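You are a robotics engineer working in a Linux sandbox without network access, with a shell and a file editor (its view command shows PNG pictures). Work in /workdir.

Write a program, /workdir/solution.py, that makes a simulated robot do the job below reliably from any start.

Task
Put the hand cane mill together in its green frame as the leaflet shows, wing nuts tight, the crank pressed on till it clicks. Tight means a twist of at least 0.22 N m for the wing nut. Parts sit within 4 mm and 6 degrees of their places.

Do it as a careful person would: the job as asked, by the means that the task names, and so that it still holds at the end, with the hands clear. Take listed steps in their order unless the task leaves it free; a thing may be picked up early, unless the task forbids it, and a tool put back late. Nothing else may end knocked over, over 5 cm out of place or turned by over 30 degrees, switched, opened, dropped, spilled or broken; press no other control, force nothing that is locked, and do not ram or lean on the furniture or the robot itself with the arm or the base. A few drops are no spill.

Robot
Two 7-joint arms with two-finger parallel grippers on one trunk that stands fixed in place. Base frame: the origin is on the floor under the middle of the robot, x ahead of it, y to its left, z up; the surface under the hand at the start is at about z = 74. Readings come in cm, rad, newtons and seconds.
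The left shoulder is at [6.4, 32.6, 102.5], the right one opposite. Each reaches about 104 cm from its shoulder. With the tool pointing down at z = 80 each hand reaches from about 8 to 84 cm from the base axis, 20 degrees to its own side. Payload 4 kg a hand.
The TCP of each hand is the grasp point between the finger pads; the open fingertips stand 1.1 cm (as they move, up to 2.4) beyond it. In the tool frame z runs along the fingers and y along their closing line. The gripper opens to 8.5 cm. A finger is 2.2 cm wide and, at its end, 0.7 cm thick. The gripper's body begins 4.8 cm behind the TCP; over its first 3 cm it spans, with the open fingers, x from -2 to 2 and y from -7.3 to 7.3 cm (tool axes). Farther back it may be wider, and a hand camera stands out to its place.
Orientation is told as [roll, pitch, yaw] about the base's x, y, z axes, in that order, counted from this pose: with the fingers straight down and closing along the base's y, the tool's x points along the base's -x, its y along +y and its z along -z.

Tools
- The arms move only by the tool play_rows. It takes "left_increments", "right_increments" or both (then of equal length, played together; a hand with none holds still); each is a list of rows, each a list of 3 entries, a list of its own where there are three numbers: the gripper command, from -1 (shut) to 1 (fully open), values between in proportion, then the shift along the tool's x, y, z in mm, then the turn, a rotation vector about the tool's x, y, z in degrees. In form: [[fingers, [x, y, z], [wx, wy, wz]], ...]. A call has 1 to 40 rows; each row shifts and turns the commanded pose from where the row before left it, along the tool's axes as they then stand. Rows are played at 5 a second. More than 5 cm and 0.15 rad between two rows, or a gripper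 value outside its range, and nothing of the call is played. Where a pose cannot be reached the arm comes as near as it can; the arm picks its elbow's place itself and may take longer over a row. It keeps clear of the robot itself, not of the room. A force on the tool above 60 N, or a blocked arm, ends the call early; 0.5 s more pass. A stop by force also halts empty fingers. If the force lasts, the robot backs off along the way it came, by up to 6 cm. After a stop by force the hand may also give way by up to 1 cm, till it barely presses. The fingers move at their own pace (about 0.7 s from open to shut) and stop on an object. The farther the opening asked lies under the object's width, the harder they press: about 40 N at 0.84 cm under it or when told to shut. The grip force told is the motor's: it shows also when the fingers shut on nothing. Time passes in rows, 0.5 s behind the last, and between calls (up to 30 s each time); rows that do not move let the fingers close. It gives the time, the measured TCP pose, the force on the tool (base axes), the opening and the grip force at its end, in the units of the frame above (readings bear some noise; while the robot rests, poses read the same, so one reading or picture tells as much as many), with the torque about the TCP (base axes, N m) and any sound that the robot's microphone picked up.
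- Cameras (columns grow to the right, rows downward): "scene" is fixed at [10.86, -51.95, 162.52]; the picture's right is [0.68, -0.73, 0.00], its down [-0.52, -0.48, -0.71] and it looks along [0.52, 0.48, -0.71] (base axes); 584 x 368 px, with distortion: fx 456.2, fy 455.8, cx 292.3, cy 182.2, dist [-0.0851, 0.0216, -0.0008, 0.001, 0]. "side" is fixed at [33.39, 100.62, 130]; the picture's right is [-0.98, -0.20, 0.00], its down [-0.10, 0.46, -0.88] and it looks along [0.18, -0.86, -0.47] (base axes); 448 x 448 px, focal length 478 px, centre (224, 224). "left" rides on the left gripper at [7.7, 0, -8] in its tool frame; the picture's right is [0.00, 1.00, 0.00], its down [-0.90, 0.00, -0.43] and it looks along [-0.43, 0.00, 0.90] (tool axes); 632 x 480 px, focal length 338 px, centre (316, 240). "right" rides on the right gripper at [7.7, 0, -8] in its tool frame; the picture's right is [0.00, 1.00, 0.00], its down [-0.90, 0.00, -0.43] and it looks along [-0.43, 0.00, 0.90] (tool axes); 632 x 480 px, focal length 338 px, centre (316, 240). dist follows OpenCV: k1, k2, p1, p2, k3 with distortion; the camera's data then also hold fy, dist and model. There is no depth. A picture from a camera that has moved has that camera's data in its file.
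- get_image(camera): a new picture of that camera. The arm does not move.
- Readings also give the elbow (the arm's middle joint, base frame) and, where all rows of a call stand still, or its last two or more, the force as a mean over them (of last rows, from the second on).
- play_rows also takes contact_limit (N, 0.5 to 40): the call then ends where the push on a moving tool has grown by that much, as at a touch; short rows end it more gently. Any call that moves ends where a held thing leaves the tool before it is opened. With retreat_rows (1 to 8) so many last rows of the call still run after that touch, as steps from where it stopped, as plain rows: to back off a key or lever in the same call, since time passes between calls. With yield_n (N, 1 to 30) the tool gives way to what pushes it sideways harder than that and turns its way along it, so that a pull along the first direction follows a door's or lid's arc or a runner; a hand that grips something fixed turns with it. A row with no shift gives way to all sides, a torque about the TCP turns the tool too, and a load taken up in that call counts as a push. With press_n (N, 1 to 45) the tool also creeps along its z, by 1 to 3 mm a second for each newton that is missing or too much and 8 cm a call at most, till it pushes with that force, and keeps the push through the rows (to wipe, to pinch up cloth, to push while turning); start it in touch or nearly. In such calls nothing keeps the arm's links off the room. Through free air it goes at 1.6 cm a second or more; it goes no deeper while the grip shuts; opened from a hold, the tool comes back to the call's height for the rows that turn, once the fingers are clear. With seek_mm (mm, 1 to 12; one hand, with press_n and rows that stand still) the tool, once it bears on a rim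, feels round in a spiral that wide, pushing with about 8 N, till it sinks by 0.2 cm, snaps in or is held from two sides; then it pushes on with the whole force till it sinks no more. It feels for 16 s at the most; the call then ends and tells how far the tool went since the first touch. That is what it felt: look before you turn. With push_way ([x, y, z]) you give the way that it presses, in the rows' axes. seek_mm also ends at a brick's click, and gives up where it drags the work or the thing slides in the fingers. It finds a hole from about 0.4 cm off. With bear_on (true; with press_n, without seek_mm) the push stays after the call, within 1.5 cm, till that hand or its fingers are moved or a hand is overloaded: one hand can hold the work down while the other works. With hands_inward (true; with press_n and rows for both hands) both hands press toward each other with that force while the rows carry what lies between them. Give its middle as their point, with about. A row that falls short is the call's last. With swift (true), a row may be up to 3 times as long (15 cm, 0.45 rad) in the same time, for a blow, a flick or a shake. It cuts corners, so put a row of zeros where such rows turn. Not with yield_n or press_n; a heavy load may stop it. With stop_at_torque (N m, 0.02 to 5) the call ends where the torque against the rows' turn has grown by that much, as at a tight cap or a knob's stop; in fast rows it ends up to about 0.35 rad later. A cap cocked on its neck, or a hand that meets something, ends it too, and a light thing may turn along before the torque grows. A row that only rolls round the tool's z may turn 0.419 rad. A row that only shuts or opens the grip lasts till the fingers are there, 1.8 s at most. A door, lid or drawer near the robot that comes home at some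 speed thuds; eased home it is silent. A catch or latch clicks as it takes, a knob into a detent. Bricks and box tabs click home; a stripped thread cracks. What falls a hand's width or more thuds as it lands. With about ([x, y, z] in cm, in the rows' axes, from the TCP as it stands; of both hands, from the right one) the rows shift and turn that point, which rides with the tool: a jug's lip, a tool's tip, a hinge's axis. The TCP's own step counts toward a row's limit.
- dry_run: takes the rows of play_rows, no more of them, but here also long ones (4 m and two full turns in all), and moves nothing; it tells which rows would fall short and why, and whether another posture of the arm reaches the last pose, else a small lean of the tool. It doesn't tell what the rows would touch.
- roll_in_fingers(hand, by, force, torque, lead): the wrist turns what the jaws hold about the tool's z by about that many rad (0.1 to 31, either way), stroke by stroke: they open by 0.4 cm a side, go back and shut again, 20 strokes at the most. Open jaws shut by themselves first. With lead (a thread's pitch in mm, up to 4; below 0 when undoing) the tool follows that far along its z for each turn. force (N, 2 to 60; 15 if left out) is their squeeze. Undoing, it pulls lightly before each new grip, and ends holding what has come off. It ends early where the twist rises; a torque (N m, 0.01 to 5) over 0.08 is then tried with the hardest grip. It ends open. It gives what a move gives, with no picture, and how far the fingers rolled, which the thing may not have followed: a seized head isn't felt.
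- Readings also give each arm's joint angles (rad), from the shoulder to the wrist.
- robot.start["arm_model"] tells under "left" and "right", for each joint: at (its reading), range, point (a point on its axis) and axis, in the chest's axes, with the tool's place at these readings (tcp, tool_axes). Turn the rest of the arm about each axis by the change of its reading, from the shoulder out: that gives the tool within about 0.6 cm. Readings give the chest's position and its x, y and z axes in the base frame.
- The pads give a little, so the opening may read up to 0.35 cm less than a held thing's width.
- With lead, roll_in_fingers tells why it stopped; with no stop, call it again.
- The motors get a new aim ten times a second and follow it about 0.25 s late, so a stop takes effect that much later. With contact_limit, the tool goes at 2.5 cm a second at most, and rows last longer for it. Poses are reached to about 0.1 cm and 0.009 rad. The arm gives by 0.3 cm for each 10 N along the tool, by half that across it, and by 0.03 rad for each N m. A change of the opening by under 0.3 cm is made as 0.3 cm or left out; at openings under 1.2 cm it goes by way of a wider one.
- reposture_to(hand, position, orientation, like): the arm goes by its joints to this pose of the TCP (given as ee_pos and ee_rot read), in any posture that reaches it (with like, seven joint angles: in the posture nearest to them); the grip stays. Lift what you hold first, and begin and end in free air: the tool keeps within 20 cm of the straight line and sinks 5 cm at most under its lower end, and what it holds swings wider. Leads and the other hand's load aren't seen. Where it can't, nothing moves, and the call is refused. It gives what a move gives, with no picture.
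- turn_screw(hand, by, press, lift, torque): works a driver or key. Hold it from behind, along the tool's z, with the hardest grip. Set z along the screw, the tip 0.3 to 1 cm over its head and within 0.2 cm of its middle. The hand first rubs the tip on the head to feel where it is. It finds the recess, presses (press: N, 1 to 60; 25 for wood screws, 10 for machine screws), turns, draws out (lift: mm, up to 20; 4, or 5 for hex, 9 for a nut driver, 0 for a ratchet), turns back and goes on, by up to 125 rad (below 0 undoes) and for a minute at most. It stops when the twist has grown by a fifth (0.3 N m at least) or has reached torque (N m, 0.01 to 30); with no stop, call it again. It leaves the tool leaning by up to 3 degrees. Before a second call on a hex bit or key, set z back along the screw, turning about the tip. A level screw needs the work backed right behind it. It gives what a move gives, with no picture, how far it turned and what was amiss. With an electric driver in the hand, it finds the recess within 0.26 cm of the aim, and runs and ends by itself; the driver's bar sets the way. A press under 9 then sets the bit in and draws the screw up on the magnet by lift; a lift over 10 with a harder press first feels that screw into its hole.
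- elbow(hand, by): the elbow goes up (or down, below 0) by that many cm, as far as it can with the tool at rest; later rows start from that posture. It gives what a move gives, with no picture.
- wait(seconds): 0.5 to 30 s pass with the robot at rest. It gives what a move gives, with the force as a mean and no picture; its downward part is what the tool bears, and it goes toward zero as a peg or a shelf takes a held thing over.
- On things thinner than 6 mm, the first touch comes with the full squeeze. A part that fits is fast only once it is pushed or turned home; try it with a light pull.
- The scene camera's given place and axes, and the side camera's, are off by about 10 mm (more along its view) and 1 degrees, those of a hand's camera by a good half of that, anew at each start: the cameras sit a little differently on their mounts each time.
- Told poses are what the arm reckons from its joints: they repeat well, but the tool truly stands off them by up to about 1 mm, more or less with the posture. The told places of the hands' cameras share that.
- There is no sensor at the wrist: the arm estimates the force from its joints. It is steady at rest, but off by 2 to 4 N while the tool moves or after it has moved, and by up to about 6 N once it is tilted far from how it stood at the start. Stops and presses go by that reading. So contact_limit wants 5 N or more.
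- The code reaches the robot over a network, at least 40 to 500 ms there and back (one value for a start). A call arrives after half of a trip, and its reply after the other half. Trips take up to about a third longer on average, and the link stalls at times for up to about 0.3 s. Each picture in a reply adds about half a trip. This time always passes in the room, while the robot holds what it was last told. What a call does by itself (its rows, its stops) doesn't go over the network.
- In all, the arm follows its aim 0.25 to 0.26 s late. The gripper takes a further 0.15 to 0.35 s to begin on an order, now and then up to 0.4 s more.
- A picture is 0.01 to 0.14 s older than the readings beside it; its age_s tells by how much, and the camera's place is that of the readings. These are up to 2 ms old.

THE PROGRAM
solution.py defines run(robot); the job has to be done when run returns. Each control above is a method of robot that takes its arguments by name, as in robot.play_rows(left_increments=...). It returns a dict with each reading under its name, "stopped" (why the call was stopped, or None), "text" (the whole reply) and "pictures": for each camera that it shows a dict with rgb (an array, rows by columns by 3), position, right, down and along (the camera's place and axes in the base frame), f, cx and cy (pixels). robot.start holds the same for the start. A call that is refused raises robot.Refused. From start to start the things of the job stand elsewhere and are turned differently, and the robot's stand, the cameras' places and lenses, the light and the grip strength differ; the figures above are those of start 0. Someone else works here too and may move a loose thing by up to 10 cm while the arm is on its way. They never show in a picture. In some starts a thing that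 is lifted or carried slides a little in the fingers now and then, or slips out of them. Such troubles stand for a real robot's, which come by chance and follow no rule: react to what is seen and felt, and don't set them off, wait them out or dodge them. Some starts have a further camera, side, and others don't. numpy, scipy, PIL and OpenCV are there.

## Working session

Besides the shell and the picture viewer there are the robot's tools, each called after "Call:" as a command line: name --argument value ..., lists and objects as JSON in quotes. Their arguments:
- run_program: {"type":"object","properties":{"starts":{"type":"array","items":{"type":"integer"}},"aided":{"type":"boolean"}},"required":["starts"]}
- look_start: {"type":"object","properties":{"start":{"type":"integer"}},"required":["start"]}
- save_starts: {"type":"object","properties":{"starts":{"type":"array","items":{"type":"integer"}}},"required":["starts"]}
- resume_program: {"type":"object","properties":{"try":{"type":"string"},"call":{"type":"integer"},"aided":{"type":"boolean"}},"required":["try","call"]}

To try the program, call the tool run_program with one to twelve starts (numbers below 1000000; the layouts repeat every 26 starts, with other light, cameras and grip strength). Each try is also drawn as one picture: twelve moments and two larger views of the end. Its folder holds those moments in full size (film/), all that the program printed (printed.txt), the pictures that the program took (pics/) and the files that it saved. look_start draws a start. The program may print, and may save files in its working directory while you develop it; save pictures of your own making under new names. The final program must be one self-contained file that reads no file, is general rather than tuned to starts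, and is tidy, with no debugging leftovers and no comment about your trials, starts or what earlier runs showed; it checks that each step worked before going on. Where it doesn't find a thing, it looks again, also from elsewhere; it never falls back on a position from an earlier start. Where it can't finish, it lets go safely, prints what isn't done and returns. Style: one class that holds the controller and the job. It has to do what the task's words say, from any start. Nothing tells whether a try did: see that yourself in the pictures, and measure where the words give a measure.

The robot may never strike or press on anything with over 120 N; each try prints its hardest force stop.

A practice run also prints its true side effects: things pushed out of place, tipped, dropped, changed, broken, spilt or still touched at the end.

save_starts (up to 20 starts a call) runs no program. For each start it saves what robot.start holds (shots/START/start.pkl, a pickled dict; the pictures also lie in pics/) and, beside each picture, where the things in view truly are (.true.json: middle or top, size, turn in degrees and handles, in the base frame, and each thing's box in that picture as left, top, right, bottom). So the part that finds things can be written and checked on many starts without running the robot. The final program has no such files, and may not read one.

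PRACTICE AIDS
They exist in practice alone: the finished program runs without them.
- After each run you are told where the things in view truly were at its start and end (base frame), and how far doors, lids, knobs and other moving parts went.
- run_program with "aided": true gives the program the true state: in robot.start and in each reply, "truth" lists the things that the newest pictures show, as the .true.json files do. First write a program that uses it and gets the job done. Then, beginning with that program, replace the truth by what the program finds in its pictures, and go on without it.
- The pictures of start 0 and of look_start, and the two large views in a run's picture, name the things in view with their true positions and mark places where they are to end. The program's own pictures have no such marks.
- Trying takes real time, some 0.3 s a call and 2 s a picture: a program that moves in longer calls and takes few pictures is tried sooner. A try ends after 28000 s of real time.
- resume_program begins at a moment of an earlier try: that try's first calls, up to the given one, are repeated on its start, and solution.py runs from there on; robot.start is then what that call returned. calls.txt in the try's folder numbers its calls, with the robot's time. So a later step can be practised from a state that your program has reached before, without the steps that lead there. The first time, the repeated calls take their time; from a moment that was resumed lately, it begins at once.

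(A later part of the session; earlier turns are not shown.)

Call:
run_program --starts '[131,134,136,139,142,143,144,145,148,150,153,155]'

```text
start 131: the program ran to its end; ended at 1088 s after 625 calls; force stops 0; side effects: none; picture: runs/042_start131/film.png
truly, at the start (base frame, cm): juice pan middle [71.9, 27.0, 75.6], turned -82.0 degrees; pulp strainer middle [68.1, 41.8, 75.4], turned 3.0 degrees; short roller middle [58.6, 22.8, 77.6], turned -163.0 degrees; long roller middle [51.1, 19.1, 77.6], turned -163.0 degrees; tall bearing block middle [50.9, -50.6, 76.3], turned 76.0 degrees; short bearing block middle [55.3, -16.9, 75.6], turned 37.0 degrees; tall bearing block middle [50.0, -3.6, 76.3], turned 103.0 degrees; short bearing block middle [49.4, -16.9, 75.6], turned -109.0 degrees; gear guard middle [79.1, -46.1, 79.5], turned 135.0 degrees; top bridge middle [88.0, -22.6, 75.3], turned 165.0 degrees; feed chute middle [57.5, -25.8, 75.0], turned -24.0 degrees; wing nut middle [41.1, -8.5, 74.6], turned -21.0 degrees; wing nut middle [67.7, -16.6, 74.6], turned 115.0 degrees; mill crank middle [61.2, -41.2, 75.2], turned -5.0 degrees; roller rest middle [54.8, 20.8, 75.9], turned -73.0 degrees
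truly, at the end (base frame, cm): juice pan middle [62.9, 0.0, 76.6], turned -89.0 degrees; pulp strainer middle [62.8, 0.0, 78.6], turned -90.0 degrees; short roller middle [64.0, 0.9, 82.5], turned -180.0 degrees; long roller middle [64.0, -0.4, 87.1], turned -180.0 degrees; tall bearing block middle [64.0, -5.6, 84.8], turned 90.0 degrees; short bearing block middle [64.0, 5.7, 88.8], turned -90.0 degrees; tall bearing block middle [64.0, 5.7, 84.8], turned -90.0 degrees; short bearing block middle [64.0, -5.5, 88.8], turned -90.0 degrees; gear guard middle [64.0, 9.1, 84.7], turned -90.0 degrees; top bridge middle [64.0, 0.0, 91.8], turned -90.0 degrees; feed chute middle [58.3, 0.0, 85.0], turned -90.0 degrees; wing nut middle [62.1, -5.6, 92.3], turned -41.0 degrees; wing nut middle [65.9, 5.6, 92.3], turned 135.0 degrees; mill crank middle [64.2, -11.9, 82.9], turned 1.0 degrees; roller rest middle [54.9, 20.9, 75.9], turned -73.0 degrees
the mill is put together

start 134: the program ran to its end; ended at 1096 s after 644 calls; force stops 0; side effects: none; picture: runs/042_start134/film.png
truly, at the start (base frame, cm): juice pan middle [73.1, 18.8, 75.6], turned -87.0 degrees; pulp strainer middle [71.6, 33.7, 75.4], turned 27.0 degrees; short roller middle [51.4, 24.2, 77.6], turned 149.0 degrees; long roller middle [43.6, 27.1, 77.6], turned 149.0 degrees; tall bearing block middle [56.1, -23.1, 76.3], turned -40.0 degrees; short bearing block middle [45.4, -7.3, 75.6], turned -173.0 degrees; tall bearing block middle [59.9, -15.8, 76.3], turned 57.0 degrees; short bearing block middle [50.8, -31.0, 75.6], turned 55.0 degrees; gear guard middle [65.2, -39.1, 79.5], turned 29.0 degrees; top bridge middle [76.0, -22.8, 75.3], turned -92.0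 degrees; feed chute middle [91.6, -34.3, 75.0], turned 120.0 degrees; wing nut middle [61.9, -26.4, 74.6], turned 147.0 degrees; wing nut middle [64.8, -17.0, 74.6], turned -71.0 degrees; mill crank middle [76.7, -40.4, 75.2], turned -17.0 degrees; roller rest middle [47.4, 25.6, 75.9], turned -121.0 degrees
truly, at the end (base frame, cm): juice pan middle [62.8, 0.0, 76.6], turned -90.0 degrees; pulp strainer middle [62.8, 0.0, 78.6], turned -90.0 degrees; short roller middle [64.0, 0.8, 82.5], turned 180.0 degrees; long roller middle [64.0, -0.4, 87.1], turned 180.0 degrees; tall bearing block middle [64.0, -5.5, 84.8], turned -90.0 degrees; short bearing block middle [64.0, 5.7, 88.8], turned -90.0 degrees; tall bearing block middle [64.0, 5.7, 84.8], turned -90.0 degrees; short bearing block middle [64.0, -5.6, 88.8], turned 90.0 degrees; gear guard middle [64.0, 9.0, 84.7], turned -89.0 degrees; top bridge middle [64.1, 0.1, 91.8], turned -90.0 degrees; feed chute middle [58.2, 0.0, 85.0], turned -90.0 degrees; wing nut middle [62.1, -5.6, 92.3], turned -49.0 degrees; wing nut middle [65.9, 5.6, 92.3], turned 136.0 degrees; mill crank middle [64.1, -11.9, 82.9], turned 0.0 degrees; roller rest middle [47.5, 25.6, 75.9], turned -121.0 degrees
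trouble: the fingers missed the short block
the mill is put together

start 136: the program ran to its end; ended at 1205 s after 603 calls; force stops 0; side effects: none; picture: runs/042_start136/film.png
truly, at the start (base frame, cm): juice pan middle [71.5, 30.7, 75.6], turned 53.0 degrees; pulp strainer middle [69.7, 52.2, 75.4], turned -114.0 degrees; short roller middle [57.1, 40.0, 77.6], turned 178.0 degrees; long roller middle [48.9, 38.9, 77.6], turned 178.0 degrees; tall bearing block middle [49.1, 11.4, 76.3], turned -43.0 degrees; short bearing block middle [63.1, -5.9, 75.6], turned 145.0 degrees; tall bearing block middle [49.8, -0.4, 76.3], turned 151.0 degrees; short bearing block middle [70.3, -34.3, 75.6], turned 179.0 degrees; gear guard middle [45.1, -18.1, 79.5], turned -2.0 degrees; top bridge middle [89.2, -34.7, 75.3], turned -18.0 degrees; feed chute middle [77.7, 3.4, 75.0], turned 95.0 degrees; wing nut middle [75.9, -17.7, 74.6], turned 24.0 degrees; wing nut middle [44.0, -30.4, 74.6], turned 97.0 degrees; mill crank middle [66.1, -18.8, 75.2], turned -10.0 degrees; roller rest middle [53.0, 39.4, 75.9], turned -92.0 degrees
truly, at the end (base frame, cm): juice pan middle [62.8, 10.1, 76.6], turned 90.0 degrees; pulp strainer middle [62.8, 10.0, 78.6], turned -90.0 degrees; short roller middle [64.0, 10.8, 82.5], turned 180.0 degrees; long roller middle [64.0, 9.5, 87.1], turned 180.0 degrees; tall bearing block middle [64.0, 15.7, 84.8], turned -90.0 degrees; short bearing block middle [64.0, 15.7, 88.8], turned 90.0 degrees; tall bearing block middle [64.0, 4.4, 84.8], turned -90.0 degrees; short bearing block middle [64.0, 4.5, 88.8], turned 90.0 degrees; gear guard middle [64.0, 19.0, 84.7], turned -90.0 degrees; top bridge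 middle [64.0, 10.1, 91.8], turned 90.0 degrees; feed chute middle [58.2, 10.0, 85.0], turned -90.0 degrees; wing nut middle [65.9, 15.6, 92.3], turned 141.0 degrees; wing nut middle [62.1, 4.4, 92.3], turned 138.0 degrees; mill crank middle [64.2, -2.0, 82.9], turned 0.0 degrees; roller rest middle [52.9, 39.4, 75.9], turned -92.0 degrees
the mill is put together

start 139: the program ran to its end; ended at 472 s after 206 calls; force stops 0; side effects: cm pan is still touched; picture: runs/042_start139/film.png
truly, at the start (base frame, cm): juice pan middle [69.3, 18.3, 75.6], turned 94.0 degrees; pulp strainer middle [76.4, 39.0, 75.4], turned 134.0 degrees; short roller middle [51.7, 23.5, 77.6], turned 150.0 degrees; long roller middle [43.9, 26.4, 77.6], turned 150.0 degrees; tall bearing block middle [63.5, -17.4, 76.3], turned -137.0 degrees; short bearing block middle [46.9, -33.3, 75.6], turned -108.0 degrees; tall bearing block middle [69.5, -28.1, 76.3], turned -34.0 degrees; short bearing block middle [79.1, -47.5, 75.6], turned -136.0 degrees; gear guard middle [71.3, -41.5, 79.5], turned -21.0 degrees; top bridge middle [76.4, -6.2, 75.3], turned 89.0 degrees; feed chute middle [89.9, -31.6, 75.0], turned -105.0 degrees; wing nut middle [47.0, -7.4, 74.6], turned 176.0 degrees; wing nut middle [59.1, -50.5, 74.6], turned 107.0 degrees; mill crank middle [57.6, -30.9, 75.2], turned -30.0 degrees; roller rest middle [47.7, 24.9, 75.9], turned -120.0 degrees
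truly, at the end (base frame, cm): juice pan middle [65.7, 0.4, 79.3], turned 92.0 degrees; pulp strainer middle [76.4, 39.0, 75.4], turned 134.0 degrees; short roller middle [51.7, 23.5, 77.6], turned 150.0 degrees; long roller middle [43.9, 26.4, 77.6], turned 150.0 degrees; tall bearing block middle [63.5, -17.4, 76.3], turned -137.0 degrees; short bearing block middle [46.9, -33.3, 75.6], turned -108.0 degrees; tall bearing block middle [69.5, -28.1, 76.3], turned -34.0 degrees; short bearing block middle [79.1, -47.5, 75.6], turned -136.0 degrees; gear guard middle [71.3, -41.5, 79.5], turned -21.0 degrees; top bridge middle [76.4, -6.2, 75.3], turned 89.0 degrees; feed chute middle [89.9, -31.6, 75.0], turned -105.0 degrees; wing nut middle [47.0, -7.4, 74.6], turned 176.0 degrees; wing nut middle [59.1, -50.5, 74.6], turned 107.0 degrees; mill crank middle [57.6, -30.9, 75.2], turned -30.0 degrees; leaflet middle [95.2, -1.1, 87.3], turned -89.0 degrees; roller rest middle [47.7, 24.9, 75.9], turned -120.0 degrees
trouble: stopped in row 16 (left hand): the held thing left the tool
trouble: the fingers missed the juice pan
trouble: the fingers missed the juice pan
trouble: the fingers missed the juice pan
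trouble: there is no clear way for the hand
trouble: there is no clear way for the hand
trouble: there is no clear way for the hand
trouble: there is no clear way for the hand
trouble: there is no clear way for the hand
trouble: there is no clear way for the hand
trouble: there is no clear way for the hand
trouble: there is no clear way for the hand
trouble: there is no clear way for the hand
the juice pan isn't in its place; not fitted: juice pan, pulp strainer, short roller, tall block, tall block, long roller, short block, short block, gear guard, top bridge, wing nut, wing nut, feed chute, crank
trouble: there is no clear way for the hand

start 142: the program ran to its end; ended at 1367 s after 680 calls; force stops 0; side effects: none; picture: runs/042_start142/film.png
truly, at the start (base frame, cm): juice pan middle [69.7, 12.1, 75.6], turned -83.0 degrees; pulp strainer middle [68.4, 34.9, 75.4], turned -82.0 degrees; short roller middle [55.3, 26.2, 77.6], turned -161.0 degrees; long roller middle [48.0, 22.2, 77.6], turned -161.0 degrees; tall bearing block middle [48.5, 1.2, 76.3], turned -44.0 degrees; short bearing block middle [59.8, -61.4, 75.6], turned 26.0 degrees; tall bearing block middle [67.8, -34.8, 76.3], turned -41.0 degrees; short bearing block middle [64.7, -54.6, 75.6], turned -8.0 degrees; gear guard middle [87.6, -43.0, 79.5], turned -82.0 degrees; top bridge middle [51.8, -23.1, 75.3], turned 7.0 degrees; feed chute middle [74.9, -18.4, 75.0], turned 75.0 degrees; wing nut middle [53.7, 7.1, 74.6], turned -175.0 degrees; wing nut middle [48.1, -40.9, 74.6], turned -23.0 degrees; mill crank middle [67.9, -44.4, 75.2], turned -23.0 degrees; roller rest middle [51.6, 24.1, 75.9], turned -71.0 degrees
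truly, at the end (base frame, cm): juice pan middle [62.8, -5.0, 76.6], turned -90.0 degrees; pulp strainer middle [62.7, -5.0, 78.6], turned 90.0 degrees; short roller middle [64.0, -4.1, 82.5], turned 0.0 degrees; long roller middle [64.0, -5.5, 87.1], turned -180.0 degrees; tall bearing block middle [64.0, 0.7, 84.8], turned 90.0 degrees; short bearing block middle [64.0, -10.5, 88.8], turned 90.0 degrees; tall bearing block middle [64.0, -10.5, 84.8], turned -90.0 degrees; short bearing block middle [64.0, 0.7, 88.8], turned -89.0 degrees; gear guard middle [64.0, 4.1, 84.7], turned -90.0 degrees; top bridge middle [64.0, -5.0, 91.8], turned 90.0 degrees; feed chute middle [58.3, -5.0, 85.0], turned -90.0 degrees; wing nut middle [65.9, 0.6, 92.3], turned -40.0 degrees; wing nut middle [62.1, -10.6, 92.3], turned 136.0 degrees; mill crank middle [64.2, -16.9, 82.9], turned 1.0 degrees; roller rest middle [51.6, 24.1, 75.9], turned -71.0 degrees
trouble: the part doesn't come up
trouble: stopped in row 9 (left hand): the held thing left the tool
trouble: stopped in row 27 (right hand): the held thing left the tool
the mill is put together

start 143: the program ran to its end; ended at 1204 s after 615 calls; force stops 0; side effects: none; picture: runs/042_start143/film.png
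truly, at the start (base frame, cm): juice pan middle [42.6, 17.5, 75.6], turned -169.0 degrees; pulp strainer middle [85.0, 36.4, 75.4], turned 5.0 degrees; short roller middle [65.6, 27.5, 77.6], turned 173.0 degrees; long roller middle [57.3, 27.1, 77.6], turned 173.0 degrees; tall bearing block middle [79.5, -1.9, 76.3], turned 1.0 degrees; short bearing block middle [76.5, -8.4, 75.6], turned 136.0 degrees; tall bearing block middle [59.3, -22.8, 76.3], turned -86.0 degrees; short bearing block middle [44.4, -7.4, 75.6], turned -23.0 degrees; gear guard middle [82.7, -40.7, 79.5], turned 108.0 degrees; top bridge middle [42.5, -25.4, 75.3], turned -150.0 degrees; feed chute middle [67.3, -54.8, 75.0], turned 17.0 degrees; wing nut middle [50.6, -9.7, 74.6], turned -151.0 degrees; wing nut middle [66.9, -20.5, 74.6], turned -59.0 degrees; mill crank middle [64.2, -38.2, 75.2], turned 37.0 degrees; roller rest middle [61.4, 27.2, 75.9], turned -97.0 degrees
truly, at the end (base frame, cm): juice pan middle [62.9, 0.0, 76.6], turned 90.0 degrees; pulp strainer middle [62.8, 0.0, 78.6], turned -90.0 degrees; short roller middle [64.0, 0.8, 82.5], turned -180.0 degrees; long roller middle [64.0, -0.6, 87.1], turned -180.0 degrees; tall bearing block middle [64.0, 5.7, 84.8], turned 90.0 degrees; short bearing block middle [64.0, 5.6, 88.8], turned 90.0 degrees; tall bearing block middle [64.0, -5.6, 84.8], turned -90.0 degrees; short bearing block middle [64.0, -5.6, 88.8], turned -90.0 degrees; gear guard middle [64.0, 9.0, 84.7], turned -90.0 degrees; top bridge middle [64.1, 0.0, 91.8], turned 90.0 degrees; feed chute middle [58.3, 0.0, 85.0], turned -90.0 degrees; wing nut middle [65.9, 5.6, 92.3], turned -43.0 degrees; wing nut middle [62.1, -5.6, 92.3], turned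 -43.0 degrees; mill crank middle [64.0, -12.1, 82.9], turned 179.0 degrees; roller rest middle [61.4, 27.2, 75.9], turned -97.0 degrees
the mill is put together

start 144: the program ran to its end; ended at 1334 s after 612 calls; force stops 0; side effects: none; picture: runs/042_start144/film.png
truly, at the start (base frame, cm): juice pan middle [72.7, 22.1, 75.6], turned -29.0 degrees; pulp strainer middle [71.2, 44.2, 75.4], turned -87.0 degrees; short roller middle [56.6, 25.6, 77.6], turned 140.0 degrees; long roller middle [49.5, 29.8, 77.6], turned 140.0 degrees; tall bearing block middle [58.8, -31.6, 76.3], turned -18.0 degrees; short bearing block middle [50.9, 1.9, 75.6], turned 84.0 degrees; tall bearing block middle [47.7, -31.3, 76.3], turned -178.0 degrees; short bearing block middle [56.7, -16.6, 75.6], turned -75.0 degrees; gear guard middle [85.6, -43.0, 79.5], turned 131.0 degrees; top bridge middle [64.3, -20.4, 75.3], turned 80.0 degrees; feed chute middle [77.2, -28.4, 75.0], turned -171.0 degrees; wing nut middle [75.3, -8.0, 74.6], turned 89.0 degrees; wing nut middle [72.2, -16.5, 74.6], turned 87.0 degrees; mill crank middle [67.7, -42.7, 75.2], turned -18.0 degrees
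truly, at the end (base frame, cm): juice pan middle [62.8, 0.0, 76.6], turned -90.0 degrees; pulp strainer middle [62.8, 0.0, 78.6], turned -90.0 degrees; short roller middle [64.0, 0.9, 82.5], turned -180.0 degrees; long roller middle [64.0, -0.5, 87.1], turned -180.0 degrees; tall bearing block middle [64.0, 5.7, 84.8], turned -90.0 degrees; short bearing block middle [64.0, 5.7, 88.8], turned 90.0 degrees; tall bearing block middle [64.0, -5.5, 84.8], turned 90.0 degrees; short bearing block middle [64.0, -5.6, 88.8], turned -90.0 degrees; gear guard middle [64.0, 9.1, 84.7], turned -90.0 degrees; top bridge middle [64.1, 0.1, 91.8], turned 90.0 degrees; feed chute middle [58.2, 0.0, 85.0], turned -90.0 degrees; wing nut middle [65.9, 5.6, 92.3], turned 139.0 degrees; wing nut middle [62.1, -5.6, 92.3], turned 140.0 degrees; mill crank middle [64.1, -12.0, 82.9], turned 0.0 degrees; roller rest middle [52.9, 27.7, 75.9], turned -130.0 degrees
the mill is put together

start 145: the program ran to its end; ended at 1115 s after 614 calls; force stops 0; side effects: none; picture: runs/042_start145/film.png
truly, at the start (base frame, cm): juice pan middle [73.1, 21.0, 75.6], turned -91.0 degrees; pulp strainer middle [62.3, 53.6, 75.4], turned -146.0 degrees; short roller middle [55.8, 26.7, 77.6], turned 156.0 degrees; long roller middle [47.7, 28.7, 77.6], turned 156.0 degrees; tall bearing block middle [72.7, 9.1, 76.3], turned -121.0 degrees; short bearing block middle [50.5, 0.2, 75.6], turned 57.0 degrees; tall bearing block middle [40.1, -2.3, 76.3], turned -2.0 degrees; short bearing block middle [67.0, -52.5, 75.6], turned -127.0 degrees; gear guard middle [80.3, -34.0, 79.5], turned 88.0 degrees; top bridge middle [67.8, -12.4, 75.3], turned -72.0 degrees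; feed chute middle [80.8, -25.2, 75.0], turned -169.0 degrees; wing nut middle [44.4, -30.7, 74.6], turned -99.0 degrees; wing nut middle [65.6, -24.9, 74.6], turned 108.0 degrees; mill crank middle [65.4, -37.5, 75.2], turned 20.0 degrees; roller rest middle [51.7, 27.6, 75.9], turned -114.0 degrees
truly, at the end (base frame, cm): juice pan middle [62.8, 5.1, 76.6], turned -90.0 degrees; pulp strainer middle [62.8, 4.9, 78.6], turned 90.0 degrees; short roller middle [64.0, 5.8, 82.5], turned -180.0 degrees; long roller middle [64.0, 4.5, 87.1], turned 180.0 degrees; tall bearing block middle [64.0, 10.7, 84.8], turned -90.0 degrees; short bearing block middle [64.0, 10.7, 88.8], turned 90.0 degrees; tall bearing block middle [64.0, -0.5, 84.8], turned 90.0 degrees; short bearing block middle [64.0, -0.5, 88.8], turned -90.0 degrees; gear guard middle [64.0, 14.0, 84.7], turned -90.0 degrees; top bridge middle [64.0, 5.0, 91.8], turned -90.0 degrees; feed chute middle [58.3, 5.0, 85.0], turned -90.0 degrees; wing nut middle [62.1, -0.6, 92.3], turned -43.0 degrees; wing nut middle [65.9, 10.6, 92.3], turned 134.0 degrees; mill crank middle [63.7, -7.0, 82.9], turned 180.0 degrees; roller rest middle [51.7, 27.6, 75.9], turned -114.0 degrees
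the mill is put together

start 148: the program ran to its end; ended at 1126 s after 624 calls; force stops 0; side effects: none; picture: runs/042_start148/film.png
truly, at the start (base frame, cm): juice pan middle [75.9, 31.6, 75.6], turned -98.0 degrees; pulp strainer middle [82.0, 46.7, 75.4], turned 53.0 degrees; short roller middle [56.9, 36.1, 77.6], turned 160.0 degrees; long roller middle [48.8, 37.5, 77.6], turned 160.0 degrees; tall bearing block middle [51.2, -7.6, 76.3], turned 38.0 degrees; short bearing block middle [35.2, -11.3, 75.6], turned 14.0 degrees; tall bearing block middle [63.8, -7.7, 76.3], turned -59.0 degrees; short bearing block middle [77.9, -38.1, 75.6], turned 79.0 degrees; gear guard middle [77.1, -27.1, 79.5], turned 139.0 degrees; top bridge middle [46.4, -39.1, 75.3], turned -98.0 degrees; feed chute middle [66.3, -15.6, 75.0], turned 164.0 degrees; wing nut middle [46.8, 12.3, 74.6], turned 62.0 degrees; wing nut middle [84.1, -22.3, 74.6], turned -179.0 degrees; mill crank middle [64.2, -28.4, 75.2], turned -17.0 degrees; roller rest middle [52.8, 36.7, 75.9], turned -110.0 degrees
truly, at the end (base frame, cm): juice pan middle [62.9, 10.1, 76.6], turned -90.0 degrees; pulp strainer middle [62.8, 10.1, 78.6], turned 90.0 degrees; short roller middle [64.0, 10.9, 82.5], turned -180.0 degrees; long roller middle [64.0, 9.5, 87.1], turned -180.0 degrees; tall bearing block middle [64.0, 4.5, 84.8], turned -90.0 degrees; short bearing block middle [64.0, 15.7, 88.8], turned 91.0 degrees; tall bearing block middle [64.0, 15.7, 84.8], turned -90.0 degrees; short bearing block middle [64.0, 4.5, 88.8], turned 90.0 degrees; gear guard middle [64.0, 19.1, 84.7], turned -90.0 degrees; top bridge middle [64.0, 10.1, 91.8], turned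 -90.0 degrees; feed chute middle [58.3, 10.0, 85.0], turned -90.0 degrees; wing nut middle [65.9, 15.6, 92.3], turned -42.0 degrees; wing nut middle [62.1, 4.4, 92.3], turned -47.0 degrees; mill crank middle [64.1, -2.0, 82.9], turned 1.0 degrees; roller rest middle [52.8, 36.7, 75.9], turned -110.0 degrees
the mill is put together

start 150: the program ran to its end; ended at 1137 s after 598 calls; force stops 0; side effects: none; picture: runs/042_start150/film.png
truly, at the start (base frame, cm): juice pan middle [73.6, 14.8, 75.6], turned 166.0 degrees; pulp strainer middle [78.2, 33.1, 75.4], turned -88.0 degrees; short roller middle [60.1, 21.6, 77.6], turned -171.0 degrees; long roller middle [52.3, 18.9, 77.6], turned -171.0 degrees; tall bearing block middle [77.2, -2.7, 76.3], turned -127.0 degrees; short bearing block middle [48.6, -5.0, 75.6], turned 7.0 degrees; tall bearing block middle [74.3, -33.7, 76.3], turned -132.0 degrees; short bearing block middle [56.7, -44.8, 75.6], turned -58.0 degrees; gear guard middle [64.5, -17.2, 79.5], turned -15.0 degrees; top bridge middle [40.5, -38.6, 75.3], turned 0.0 degrees; feed chute middle [75.1, -17.4, 75.0], turned -101.0 degrees; wing nut middle [50.4, -11.0, 74.6], turned 165.0 degrees; wing nut middle [75.2, -44.3, 74.6], turned 131.0 degrees; mill crank middle [62.9, -34.4, 75.2], turned -18.0 degrees
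truly, at the end (base frame, cm): juice pan middle [62.8, 0.0, 76.6], turned -90.0 degrees; pulp strainer middle [62.8, -0.1, 78.6], turned -90.0 degrees; short roller middle [64.0, 0.9, 82.5], turned -180.0 degrees; long roller middle [64.0, -0.5, 87.1], turned -180.0 degrees; tall bearing block middle [64.0, 5.7, 84.8], turned -90.0 degrees; short bearing block middle [64.0, 5.7, 88.8], turned 90.0 degrees; tall bearing block middle [64.0, -5.6, 84.8], turned -90.0 degrees; short bearing block middle [64.0, -5.6, 88.8], turned -89.0 degrees; gear guard middle [64.0, 9.0, 84.7], turned -90.0 degrees; top bridge middle [64.0, 0.1, 91.8], turned -90.0 degrees; feed chute middle [58.3, 0.0, 85.0], turned -90.0 degrees; wing nut middle [65.9, 5.6, 92.3], turned -37.0 degrees; wing nut middle [62.1, -5.6, 92.3], turned 134.0 degrees; mill crank middle [64.2, -12.0, 82.9], turned 1.0 degrees; roller rest middle [56.2, 20.1, 75.9], turned -81.0 degrees
the mill is put together

start 153: the program ran to its end; ended at 1439 s after 705 calls; force stops 0; side effects: none; picture: runs/042_start153/film.png
truly, at the start (base frame, cm): juice pan middle [74.6, 28.4, 75.6], turned -175.0 degrees; pulp strainer middle [91.3, 44.5, 75.4], turned -104.0 degrees; short roller middle [60.3, 37.6, 77.6], turned -155.0 degrees; long roller middle [53.4, 32.9, 77.6], turned -155.0 degrees; tall bearing block middle [52.6, 6.2, 76.3], turned 151.0 degrees; short bearing block middle [59.4, -33.0, 75.6], turned 2.0 degrees; tall bearing block middle [53.2, -32.6, 76.3], turned -115.0 degrees; short bearing block middle [53.7, -13.1, 75.6], turned -142.0 degrees; gear guard middle [69.2, -33.5, 79.5], turned 96.0 degrees; top bridge middle [68.1, -45.1, 75.3], turned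 -173.0 degrees; feed chute middle [94.4, -25.1, 75.0], turned -170.0 degrees; wing nut middle [55.4, 19.5, 74.6], turned 151.0 degrees; wing nut middle [80.1, -21.2, 74.6], turned 105.0 degrees; mill crank middle [63.3, -24.2, 75.2], turned 10.0 degrees; roller rest middle [56.9, 35.1, 75.9], turned -65.0 degrees
truly, at the end (base frame, cm): juice pan middle [62.9, 10.1, 76.6], turned -90.0 degrees; pulp strainer middle [62.8, 10.1, 78.6], turned -90.0 degrees; short roller middle [64.0, 10.8, 82.5], turned -180.0 degrees; long roller middle [64.0, 9.6, 87.1], turned -180.0 degrees; tall bearing block middle [64.0, 15.7, 84.8], turned 90.0 degrees; short bearing block middle [64.0, 4.5, 88.8], turned -90.0 degrees; tall bearing block middle [64.0, 4.5, 84.8], turned 90.0 degrees; short bearing block middle [64.0, 15.7, 88.8], turned -90.0 degrees; gear guard middle [64.0, 19.1, 84.7], turned -90.0 degrees; top bridge middle [64.0, 10.1, 91.8], turned -90.0 degrees; feed chute middle [58.3, 10.0, 85.0], turned -90.0 degrees; wing nut middle [65.9, 15.6, 92.3], turned -37.0 degrees; wing nut middle [62.1, 4.4, 92.3], turned 114.0 degrees; mill crank middle [64.3, -1.9, 82.9], turned 0.0 degrees; roller rest middle [56.9, 35.2, 75.9], turned -65.0 degrees
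the mill is put together

start 155: the program ran to its end; ended at 1034 s after 613 calls; force stops 0; side effects: none; picture: runs/042_start155/film.png
truly, at the start (base frame, cm): juice pan middle [75.5, 12.5, 75.6], turned 14.0 degrees; pulp strainer middle [77.1, 37.2, 75.4], turned -171.0 degrees; short roller middle [55.2, 25.0, 77.6], turned -152.0 degrees; long roller middle [48.6, 19.9, 77.6], turned -152.0 degrees; tall bearing block middle [55.1, -37.5, 76.3], turned 51.0 degrees; short bearing block middle [42.2, -2.8, 75.6], turned -44.0 degrees; tall bearing block middle [48.0, -1.7, 76.3], turned -48.0 degrees; short bearing block middle [43.4, -13.3, 75.6], turned 170.0 degrees; gear guard middle [78.1, -35.4, 79.5], turned -14.0 degrees; top bridge middle [91.3, -33.3, 75.3], turned 150.0 degrees; feed chute middle [64.7, -19.0, 75.0], turned 20.0 degrees; wing nut middle [57.6, -30.3, 74.6], turned -96.0 degrees; wing nut middle [68.0, -32.3, 74.6], turned 137.0 degrees; mill crank middle [65.8, -43.9, 75.2], turned -7.0 degrees; roller rest middle [51.9, 22.3, 75.9], turned -62.0 degrees
truly, at the end (base frame, cm): juice pan middle [62.9, 0.1, 76.6], turned 90.0 degrees; pulp strainer middle [62.8, -0.1, 78.6], turned 90.0 degrees; short roller middle [64.0, 0.8, 82.5], turned -180.0 degrees; long roller middle [64.0, -0.4, 87.1], turned 180.0 degrees; tall bearing block middle [64.0, -5.5, 84.8], turned 90.0 degrees; short bearing block middle [64.0, 5.7, 88.8], turned -90.0 degrees; tall bearing block middle [64.0, 5.7, 84.8], turned 90.0 degrees; short bearing block middle [64.0, -5.5, 88.8], turned 90.0 degrees; gear guard middle [64.0, 9.0, 84.7], turned -90.0 degrees; top bridge middle [63.9, 0.0, 91.8], turned -90.0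 degrees; feed chute middle [58.2, 0.0, 85.0], turned -90.0 degrees; wing nut middle [65.9, 5.6, 92.3], turned 135.0 degrees; wing nut middle [62.1, -5.6, 92.3], turned 139.0 degrees; mill crank middle [64.2, -11.9, 82.9], turned 0.0 degrees; roller rest middle [51.9, 22.3, 75.9], turned -62.0 degrees
the mill is put together
```

```bash
cd /workdir; awk '{printf "%s:%s ", $1, substr($4,1,4)}' runs/042_start139/calls.txt | cut -d' ' -f55-210; ls runs/042_start139/pics/*.png | sed 's/.*\///' | tail -n +19 | tr '\n' ' '; ls runs/042_start139/film
```

```text
55:play 56:get_ 57:dry_ 58:play 59:wait 60:play 61:dry_ 62:play 63:play 64:get_ 65:dry_ 66:play 67:get_ 68:dry_ 69:play 70:get_ 71:dry_ 72:play 73:dry_ 74:play 75:get_ 76:dry_ 77:play 78:get_ 79:dry_ 80:play 81:dry_ 82:play 83:get_ 84:dry_ 85:play 86:get_ 87:dry_ 88:play 89:get_ 90:dry_ 91:play 92:dry_ 93:play 94:get_ 95:play 96:get_ 97:dry_ 98:play 99:play 100:get_ 101:dry_ 102:play 103:get_ 104:dry_ 105:play 106:get_ 107:dry_ 108:play 109:get_ 110:play 111:get_ 112:dry_ 113:play 114:get_ 115:dry_ 116:play 117:get_ 118:play 119:get_ 120:play 121:play 122:play 123:play 124:play 125:wait 126:dry_ 127:play 128:get_ 129:play 130:get_ 131:play 132:play 133:play 134:play 135:play 136:wait 137:dry_ 138:play 139:dry_ 140:play 141:get_ 142:dry_ 143:play 144:get_ 145:play 146:get_ 147:dry_ 148:play 149:get_ 150:play 151:get_ 152:play 153:play 154:play 155:play 156:play 157:wait 158:dry_ 159:play 160:dry_ 161:play 162:get_ 163:dry_ 164:play 165:dry_ 166:play 167:play 168:get_ 169:dry_ 170:play 171:get_ 172:dry_ 173:play 174:get_ 175:dry_ 176:play 177:dry_ 178:play 179:get_ 180:play 181:get_ 182:play 183:play 184:play 185:play 186:get_ 187:wait 188:get_ 189:wait 190:get_ 191:wait 192:get_ 193:wait 194:get_ 195:wait 196:get_ 197:wait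 198:get_ 199:wait 200:get_ 201:wait 202:get_ 203:wait 204:get_ 205:dry_ 206:play 
062_left.png 065_left.png 071_left.png 080_left.png 084_left.png 087_left.png 094_right.png 097_right.png 103_left.png 106_left.png 110_left.png 116_right.png 118_right.png 122_right.png 126_right.png 129_right.png 133_right.png 135_right.png 138_right.png 142_right.png 144_right.png 154_right.png 156_right.png 169_left.png 172_left.png 174_left.png 178_left.png 180_left.png 192_right.png 199_left.png 202_left.png 205_left.png 211_right.png 213_right.png 219_right.png 221_right.png 223_right.png 225_right.png 227_right.png 230_right.png 232_right.png 234_right.png 236_right.png 238_right.png 00_0s.png
01_24s.png
02_45s.png
03_75s.png
04_123s.png
05_147s.png
06_178s.png
07_216s.png
08_258s.png
09_323s.png
10_404s.png
11_472s.png
```

View /workdir/runs/042_start139/film.png

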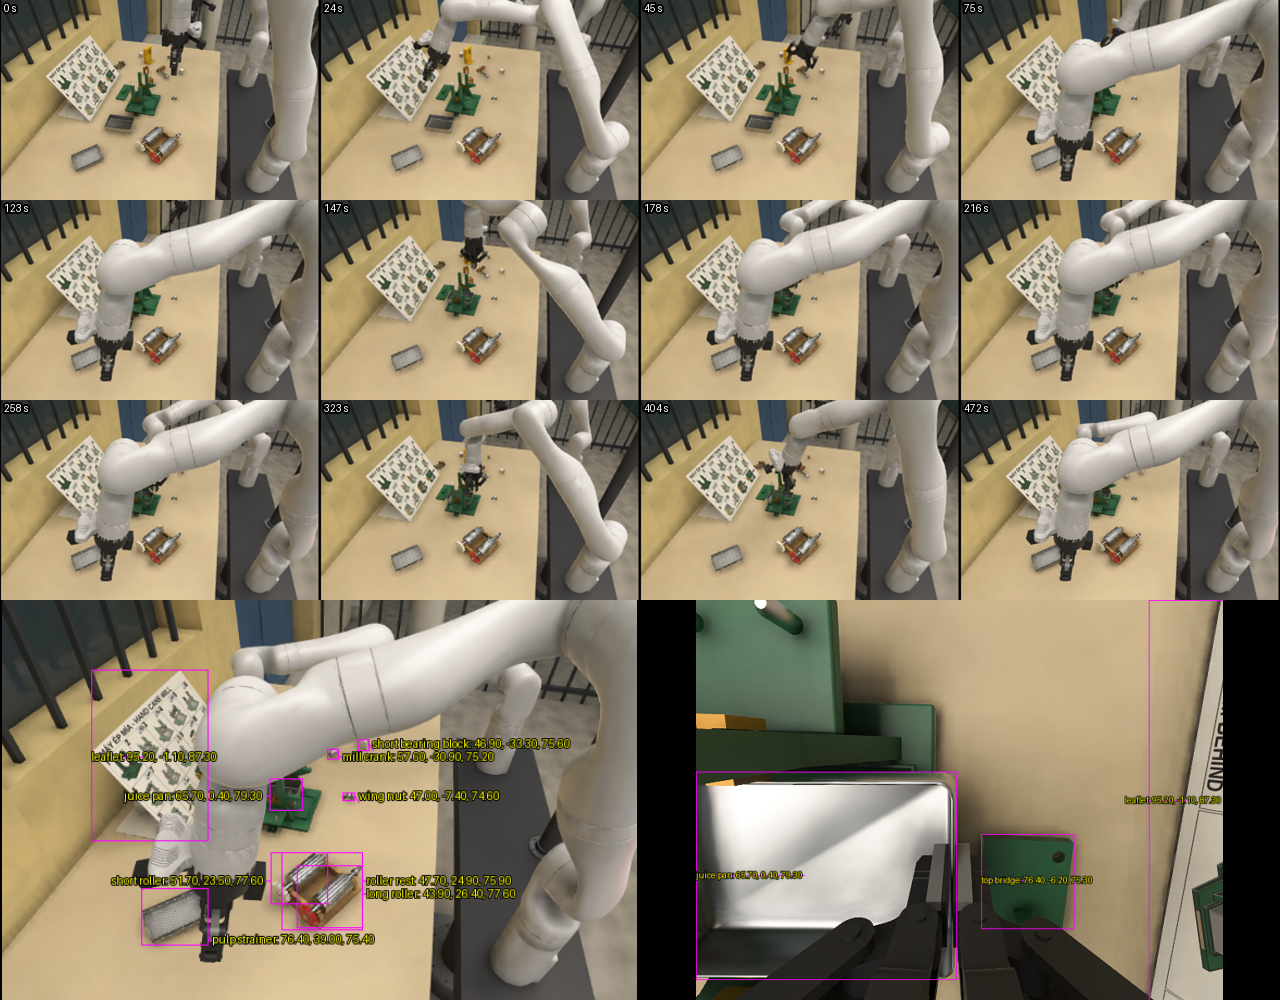

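```bash
cd /workdir && wc -l src/*.py && cat src/h_move.py
```

```text
   87 src/a_head.py
  102 src/b_model.py
  127 src/c_shapes.py
  115 src/d_see.py
  108 src/e_find.py
  123 src/f_arm.py
  166 src/g_kinds.py
  164 src/h_move.py
  297 src/i_sight.py
  140 src/j_plan.py
  247 src/k_skills.py
  112 src/l_job.py
    4 src/z_run.py
 1792 total


# ---------------------------------------------------------------- the robot at work

LIFT = np.array([(0, 0, 2.0)])
PERCHES = (0, 1.2, 3.2, 17.2)   # heights of the table, the base plate, the strainer and the bridge
SURE, VERY_SURE = 0.45, 0.6
PATIENCE, HOPELESS = 12, 25
PITCH, NUT_OPENING, TIGHT = 0.1, 4.4, 0.5
EMPTY, SKIM = 0.08, 0.06


class MillAssembler:
    """Controls the robot and does the job. A step that goes wrong raises a RuntimeError and is tried again."""

    def __init__(self, robot):
        self.robot, self.troubles = robot, (RuntimeError, ValueError, robot.Refused)
        chest = pose(robot.start["chest position"], np.transpose(robot.start["chest axes"]))
        self.arms = [make_arm(name, robot.start["arm_model"][name], chest) for name in ("left", "right")]
        self.kinds = make_kinds()
        self.things, self.frame, self.level = [], None, 74.0
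        self.clicked, self.stop, self.setbacks, self.aim = False, None, [], None
        self.take_readings(robot.start)

    # ------------------------------------------------------------ moving

    def call(self, name, **arguments):
        reply = getattr(self.robot, name)(**arguments)
        self.take_readings(reply)
        return reply

    def take_readings(self, reply):
        for arm in self.arms:
            if arm.name + "_ee_pos" in reply:
                rot = Rotation.from_euler("xyz", reply[arm.name + "_ee_rot"]).as_matrix()
                self.set_tool(arm, pose(reply[arm.name + "_ee_pos"], rot) @ DOWN)
                arm.width, arm.torque = reply[arm.name + "_gripper_width"], np.array(reply[arm.name + "_wrist_torque"])
                arm.joints = np.array(reply[arm.name + "_joint angles"])
                arm.wound = -arm.side * np.degrees(arm.joints[6])
        self.clicked |= any(sound in str(reply.get("heard")) for sound in ("click", "snap"))

    @staticmethod
    def set_tool(arm, T):
        arm.at = T
        if arm.held:
            arm.held.pose = T @ inv(arm.grip.tool)

    def play(self, arm, poses, **options):
        """Takes the tool through the poses; tells whether nothing stopped it."""
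        rows = rows_for(arm.at, poses, arm.opening)
        for first in range(0, len(rows), 40):
            reply = self.call("play_rows", **{arm.name + "_increments": rows[first:first + 40]}, **options)
            if reply["stopped"]:
                self.stop = reply["stopped"].split(";")[0]
                return False
            if "out of reach" in reply["text"] and unlike(arm.at, poses[:first + 40][-1]) > 0.3:
                raise RuntimeError("the arm is at the end of its reach")
        return True

    def glide(self, arm, *poses):
        """Moves straight from pose to pose, through free air."""
        if not self.play(arm, through([arm.at, *poses])):
            raise RuntimeError(self.stop)

    def feel(self, arm, *poses, force=7, pace=0.5):
        """Moves straight from pose to pose till it touches; tells whether it touched nothing."""
        return self.play(arm, through([arm.at, *poses], pace), contact_limit=force)

    def press(self, arm, poses, way, force):
        """Takes the tool through the poses while it pushes one way with a force."""
        return self.play(arm, poses, press_n=force, push_way=(way @ arm.at[:3, :3]).tolist())

    def set_fingers(self, arm, opening):
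        if opening != arm.opening:
            arm.opening = opening
            self.play(arm, [arm.at])

    def others(self, *things):
        return [other for other in self.things if all(other is not thing for thing in things)]

    def room(self, T, width, held=None, grip=None, apart_from=None, enough=1.5):
        """How far a hand at T, and what it holds, stay from the table, the wall and the other things."""
        bodies = [(hand_model(round(width, 1)).whole, T)] + ([(held.kind.model, T @ inv(grip))] if held else [])
        for model, at in bodies:
            x, _, z = place(at, model.corners).T
            enough = min(enough, z.min() - self.level, self.frame.pose[0, 3] + TABLE[1, 0] - x.max())
            for thing in self.others(held, apart_from):
                enough = gap(model, at, thing.kind.model, thing.pose, enough) if enough > 0 else enough
        return enough

    def freedom(self, thing, T, enough):
        """How far a thing at the pose T stays from all others; below zero it would cut into one."""
        return min(gap(thing.kind.model, T, other.kind.model, other.pose, enough) for other in self.others(thing))

    def room_for(self, arm, T):
        if arm.held:
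            return self.room(T, arm.grip.width, arm.held, arm.grip.tool)
        return self.room(T, arm.opening)

    def routes(self, arm, target):
        """Clear ways to the target within the arm's reach, the short ones first."""
        ends = [(T, self.room_for(arm, T)) for T in (arm.at, target)]

        def clear(T):
            needs = [0.7 * room - 0.05 + 0.12 * max(np.dot(apart(T, end), (1, 0.1)) - 3, 0) for end, room in ends]
            return self.room_for(arm, T) >= min(1.4, *needs)

        def leaving(T, back, height):
            stations = [T] + [backed(arm, T, back)] * bool(back)
            rise = height - stations[-1][2, 3]
            return stations + [drawn_in(arm, moved(stations[-1], rise * Z))] * int(rise > 1)

        top = max(arm.at[2, 3], target[2, 3])
        for back, height in itertools.product((0, 8), (0, *top + np.array([0, 3, 6, 10, 15, 20, 26]))):
            first, last = (leaving(T, back, height) for T, _ in ends)
            ways = [sweep(first[-1], last[-1], winding) for winding in (0, 1, -1)]
            for way in sorted(ways, key=lambda way: (unwinds(arm, first[-1:] + way), len(way)))[:2]:
                path = through(first) + way + through(last[::-1])
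                if not reaches(arm, path[len(path) > 1:]).all() or not all(clear(T) for T in path[::4] + path):
                    break
                yield path

    def follow_route(self, arm, target):
        """Goes to the target by a route that the arm's joints allow; tells whether there was one."""
        for path in itertools.islice(self.routes(arm, target), 4):
            rows = rows_for(arm.at, path[::-(len(path) // 30 + 1)][::-1], arm.opening)
            if "short" not in self.robot.dry_run(**{arm.name + "_increments": rows})["text"]:
                if not self.play(arm, path):
                    raise RuntimeError(self.stop)
                return True
        return False

    def reposture(self, arm, T):
        self.call("reposture_to", hand=arm.name, position=T[:3, 3].tolist(), like=posture_for(arm, T).tolist(),
                  orientation=Rotation.from_matrix((T @ DOWN)[:3, :3]).as_euler("xyz").tolist())

    def travel(self, arm, target):
        """Takes the hand to the target, with the other one out of the way."""
        for other in self.arms:
            if other is not arm and not other.parked:
                self.park(other)
                if not other.parked:
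                    raise RuntimeError("the other hand can't get out of the way")
        twisted = arm.joints[1] < 0 and abs(arm.joints[0]) > 1.5
        arm.parked = False
        if twisted or not self.follow_route(arm, target):
            self.park(arm)
            arm.parked = False
            if not self.follow_route(arm, target):
                raise RuntimeError("there is no clear way for the hand")

    def park(self, arm):
        """Takes the hand up and to its side, by way of other poses if need be, and the arm into its usual posture."""
        T = moved(leaning(15, -20 * arm.side, 0), (56, -52 * arm.side, self.level + 28))
        above = np.r_[np.clip(arm.at[0, 3], 48, 70), arm.at[1, 3], self.level + 30]
        plumb = leaning(0, azimuth(arm.at[:3, 1]) + 90, 0)[:3, :3]
        ways = [pose(T[:3, 3] + 6 * Z, arm.at[:3, :3]), pose(above, plumb),
                pose(T[:3, 3] + 12 * arm.side * Y + 6 * Z, plumb)]
        while not self.follow_route(arm, T) and ways:
            self.follow_route(arm, drawn_in(arm, ways.pop(0)))
        if arm.at[2, 3] > self.level + 26 and np.abs(arm.joints - posture_for(arm, T)).max() > 1.2:
            with contextlib.suppress(self.robot.Refused):
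                self.reposture(arm, T)
        arm.parked = apart(arm.at, T)[0] < 20
```

```bash
cd /workdir && cat src/l_job.py
```

```text
    # ------------------------------------------------------------ the job

    def advance(self, thing, step):
        """Takes a part one leg further; tells whether it is in its place now."""
        if not thing.seen:
            self.find_again(thing)
            fast = {"wing nut": False, "crank": self.clicked}.get(step.name, True)
            if fast and min(unlike(thing.pose, seat) for seat in thing.seats) < 0.4 + 0.3 * self.clicked:
                return True
        leg = self.plan(thing, step) if not self.holder() or self.holder().held is thing else None
        if not leg:
            if not self.holder():
                self.pluck(thing, step)
            if self.holder():
                self.set_aside(self.holder())
            return False
        arm = leg.arm
        self.aim = arm, (leg.stop if arm.held else leg.start).pose @ leg.grasp.tool
        if arm.held is not thing:
            if not self.take(thing, leg):
                return False
            if not (leg.start.seat and step.name == "wing nut"):
                self.lift(arm, leg.start)
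                self.check_grip(arm, self.look(arm))
                return False
        elif leg.stop.seat:
            self.insert(arm, leg.stop)
        else:
            self.put_down(arm, leg.stop)
            return False
        if step.name == "wing nut":
            self.screw_down(arm, leg.stop)
        if step.name == "crank":
            self.press_on(arm, leg.stop)
        arm.way_out = []
        self.let_go(arm, max(arm.opening, arm.grip.width + RELEASE))
        if not self.sits(arm, thing, leg.stop.rest):
            raise RuntimeError(f"the {thing.kind.name} doesn't sit right")
        return True

    def holder(self):
        return next((arm for arm in self.arms if arm.held), None)

    def recover(self):
        """Gets the hands out of the frame after something went wrong, and finds out whether one still holds a part."""
        self.call("wait", seconds=1)
        for arm in self.arms:
            way_out, arm.way_out = arm.way_out, []
            if arm.held and arm.width < EMPTY:
                lost, arm.held = arm.held, None
                lost.pose = shift(*place(lost.pose, lost.kind.model.middle)[:2], self.level) @ lost.kind.lies[0].pose
                lost.seen, way_out = False, way_out or [drawn_in(arm, moved(arm.at, 5 * Z))]
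            if way_out:
                self.feel(arm, *way_out, force=20)
        if self.holder():
            try:
                self.check_grip(self.holder(), self.look(self.holder()))
            except RuntimeError:
                self.set_aside(self.holder())

    def fit(self, step):
        """Does one step of the leaflet."""
        loose = [thing for thing in self.things if thing.kind.name == step.name and not thing.fitted]
        thing = min(loose, key=lambda thing: np.linalg.norm((thing.pose - self.frame.pose @ step.seats[0])[:3, 3]))
        thing.seats = [self.frame.pose @ seat @ twin for seat in step.seats for twin in thing.kind.twins]
        if step.name == "wing nut":
            thing.seats += [thing.seats[0] @ turn(Z, yaw) @ shift(z=0.4) for yaw in range(0, 180, 20)]
        failures, upset, self.setbacks = 0, False, []
        for _ in range(40):
            try:
                if upset:
                    upset = False
                    self.recover()
                if self.advance(thing, step):
                    thing.fitted = True
                    return
            except self.troubles as trouble:
                self.report(trouble)
                self.setbacks += [self.aim] * bool(self.aim)
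                failures, upset, self.aim = failures + 1, True, None
                if failures > PATIENCE:
                    break
        raise LookupError(f"the {step.name} isn't in its place")

    @staticmethod
    def report(trouble):
        print(f"trouble: {trouble}")

    def stand_clear(self):
        """Puts down whatever is still held and takes both hands away."""
        for arm in sorted(self.arms, key=lambda arm: arm.parked):
            try:
                if arm.held:
                    self.recover()
                if arm.held:
                    self.set_aside(arm)
                self.park(arm)
            except self.troubles as trouble:
                self.report(trouble)

    def work(self):
        steps = make_steps()
        try:
            self.survey()
            while steps:
                self.fit(steps[0])
                steps.pop(0)
            print("the mill is put together")
        except (LookupError, *self.troubles) as trouble:
            print(f"{trouble}; not fitted: {', '.join(step.name for step in steps)}")
        self.stand_clear()
```

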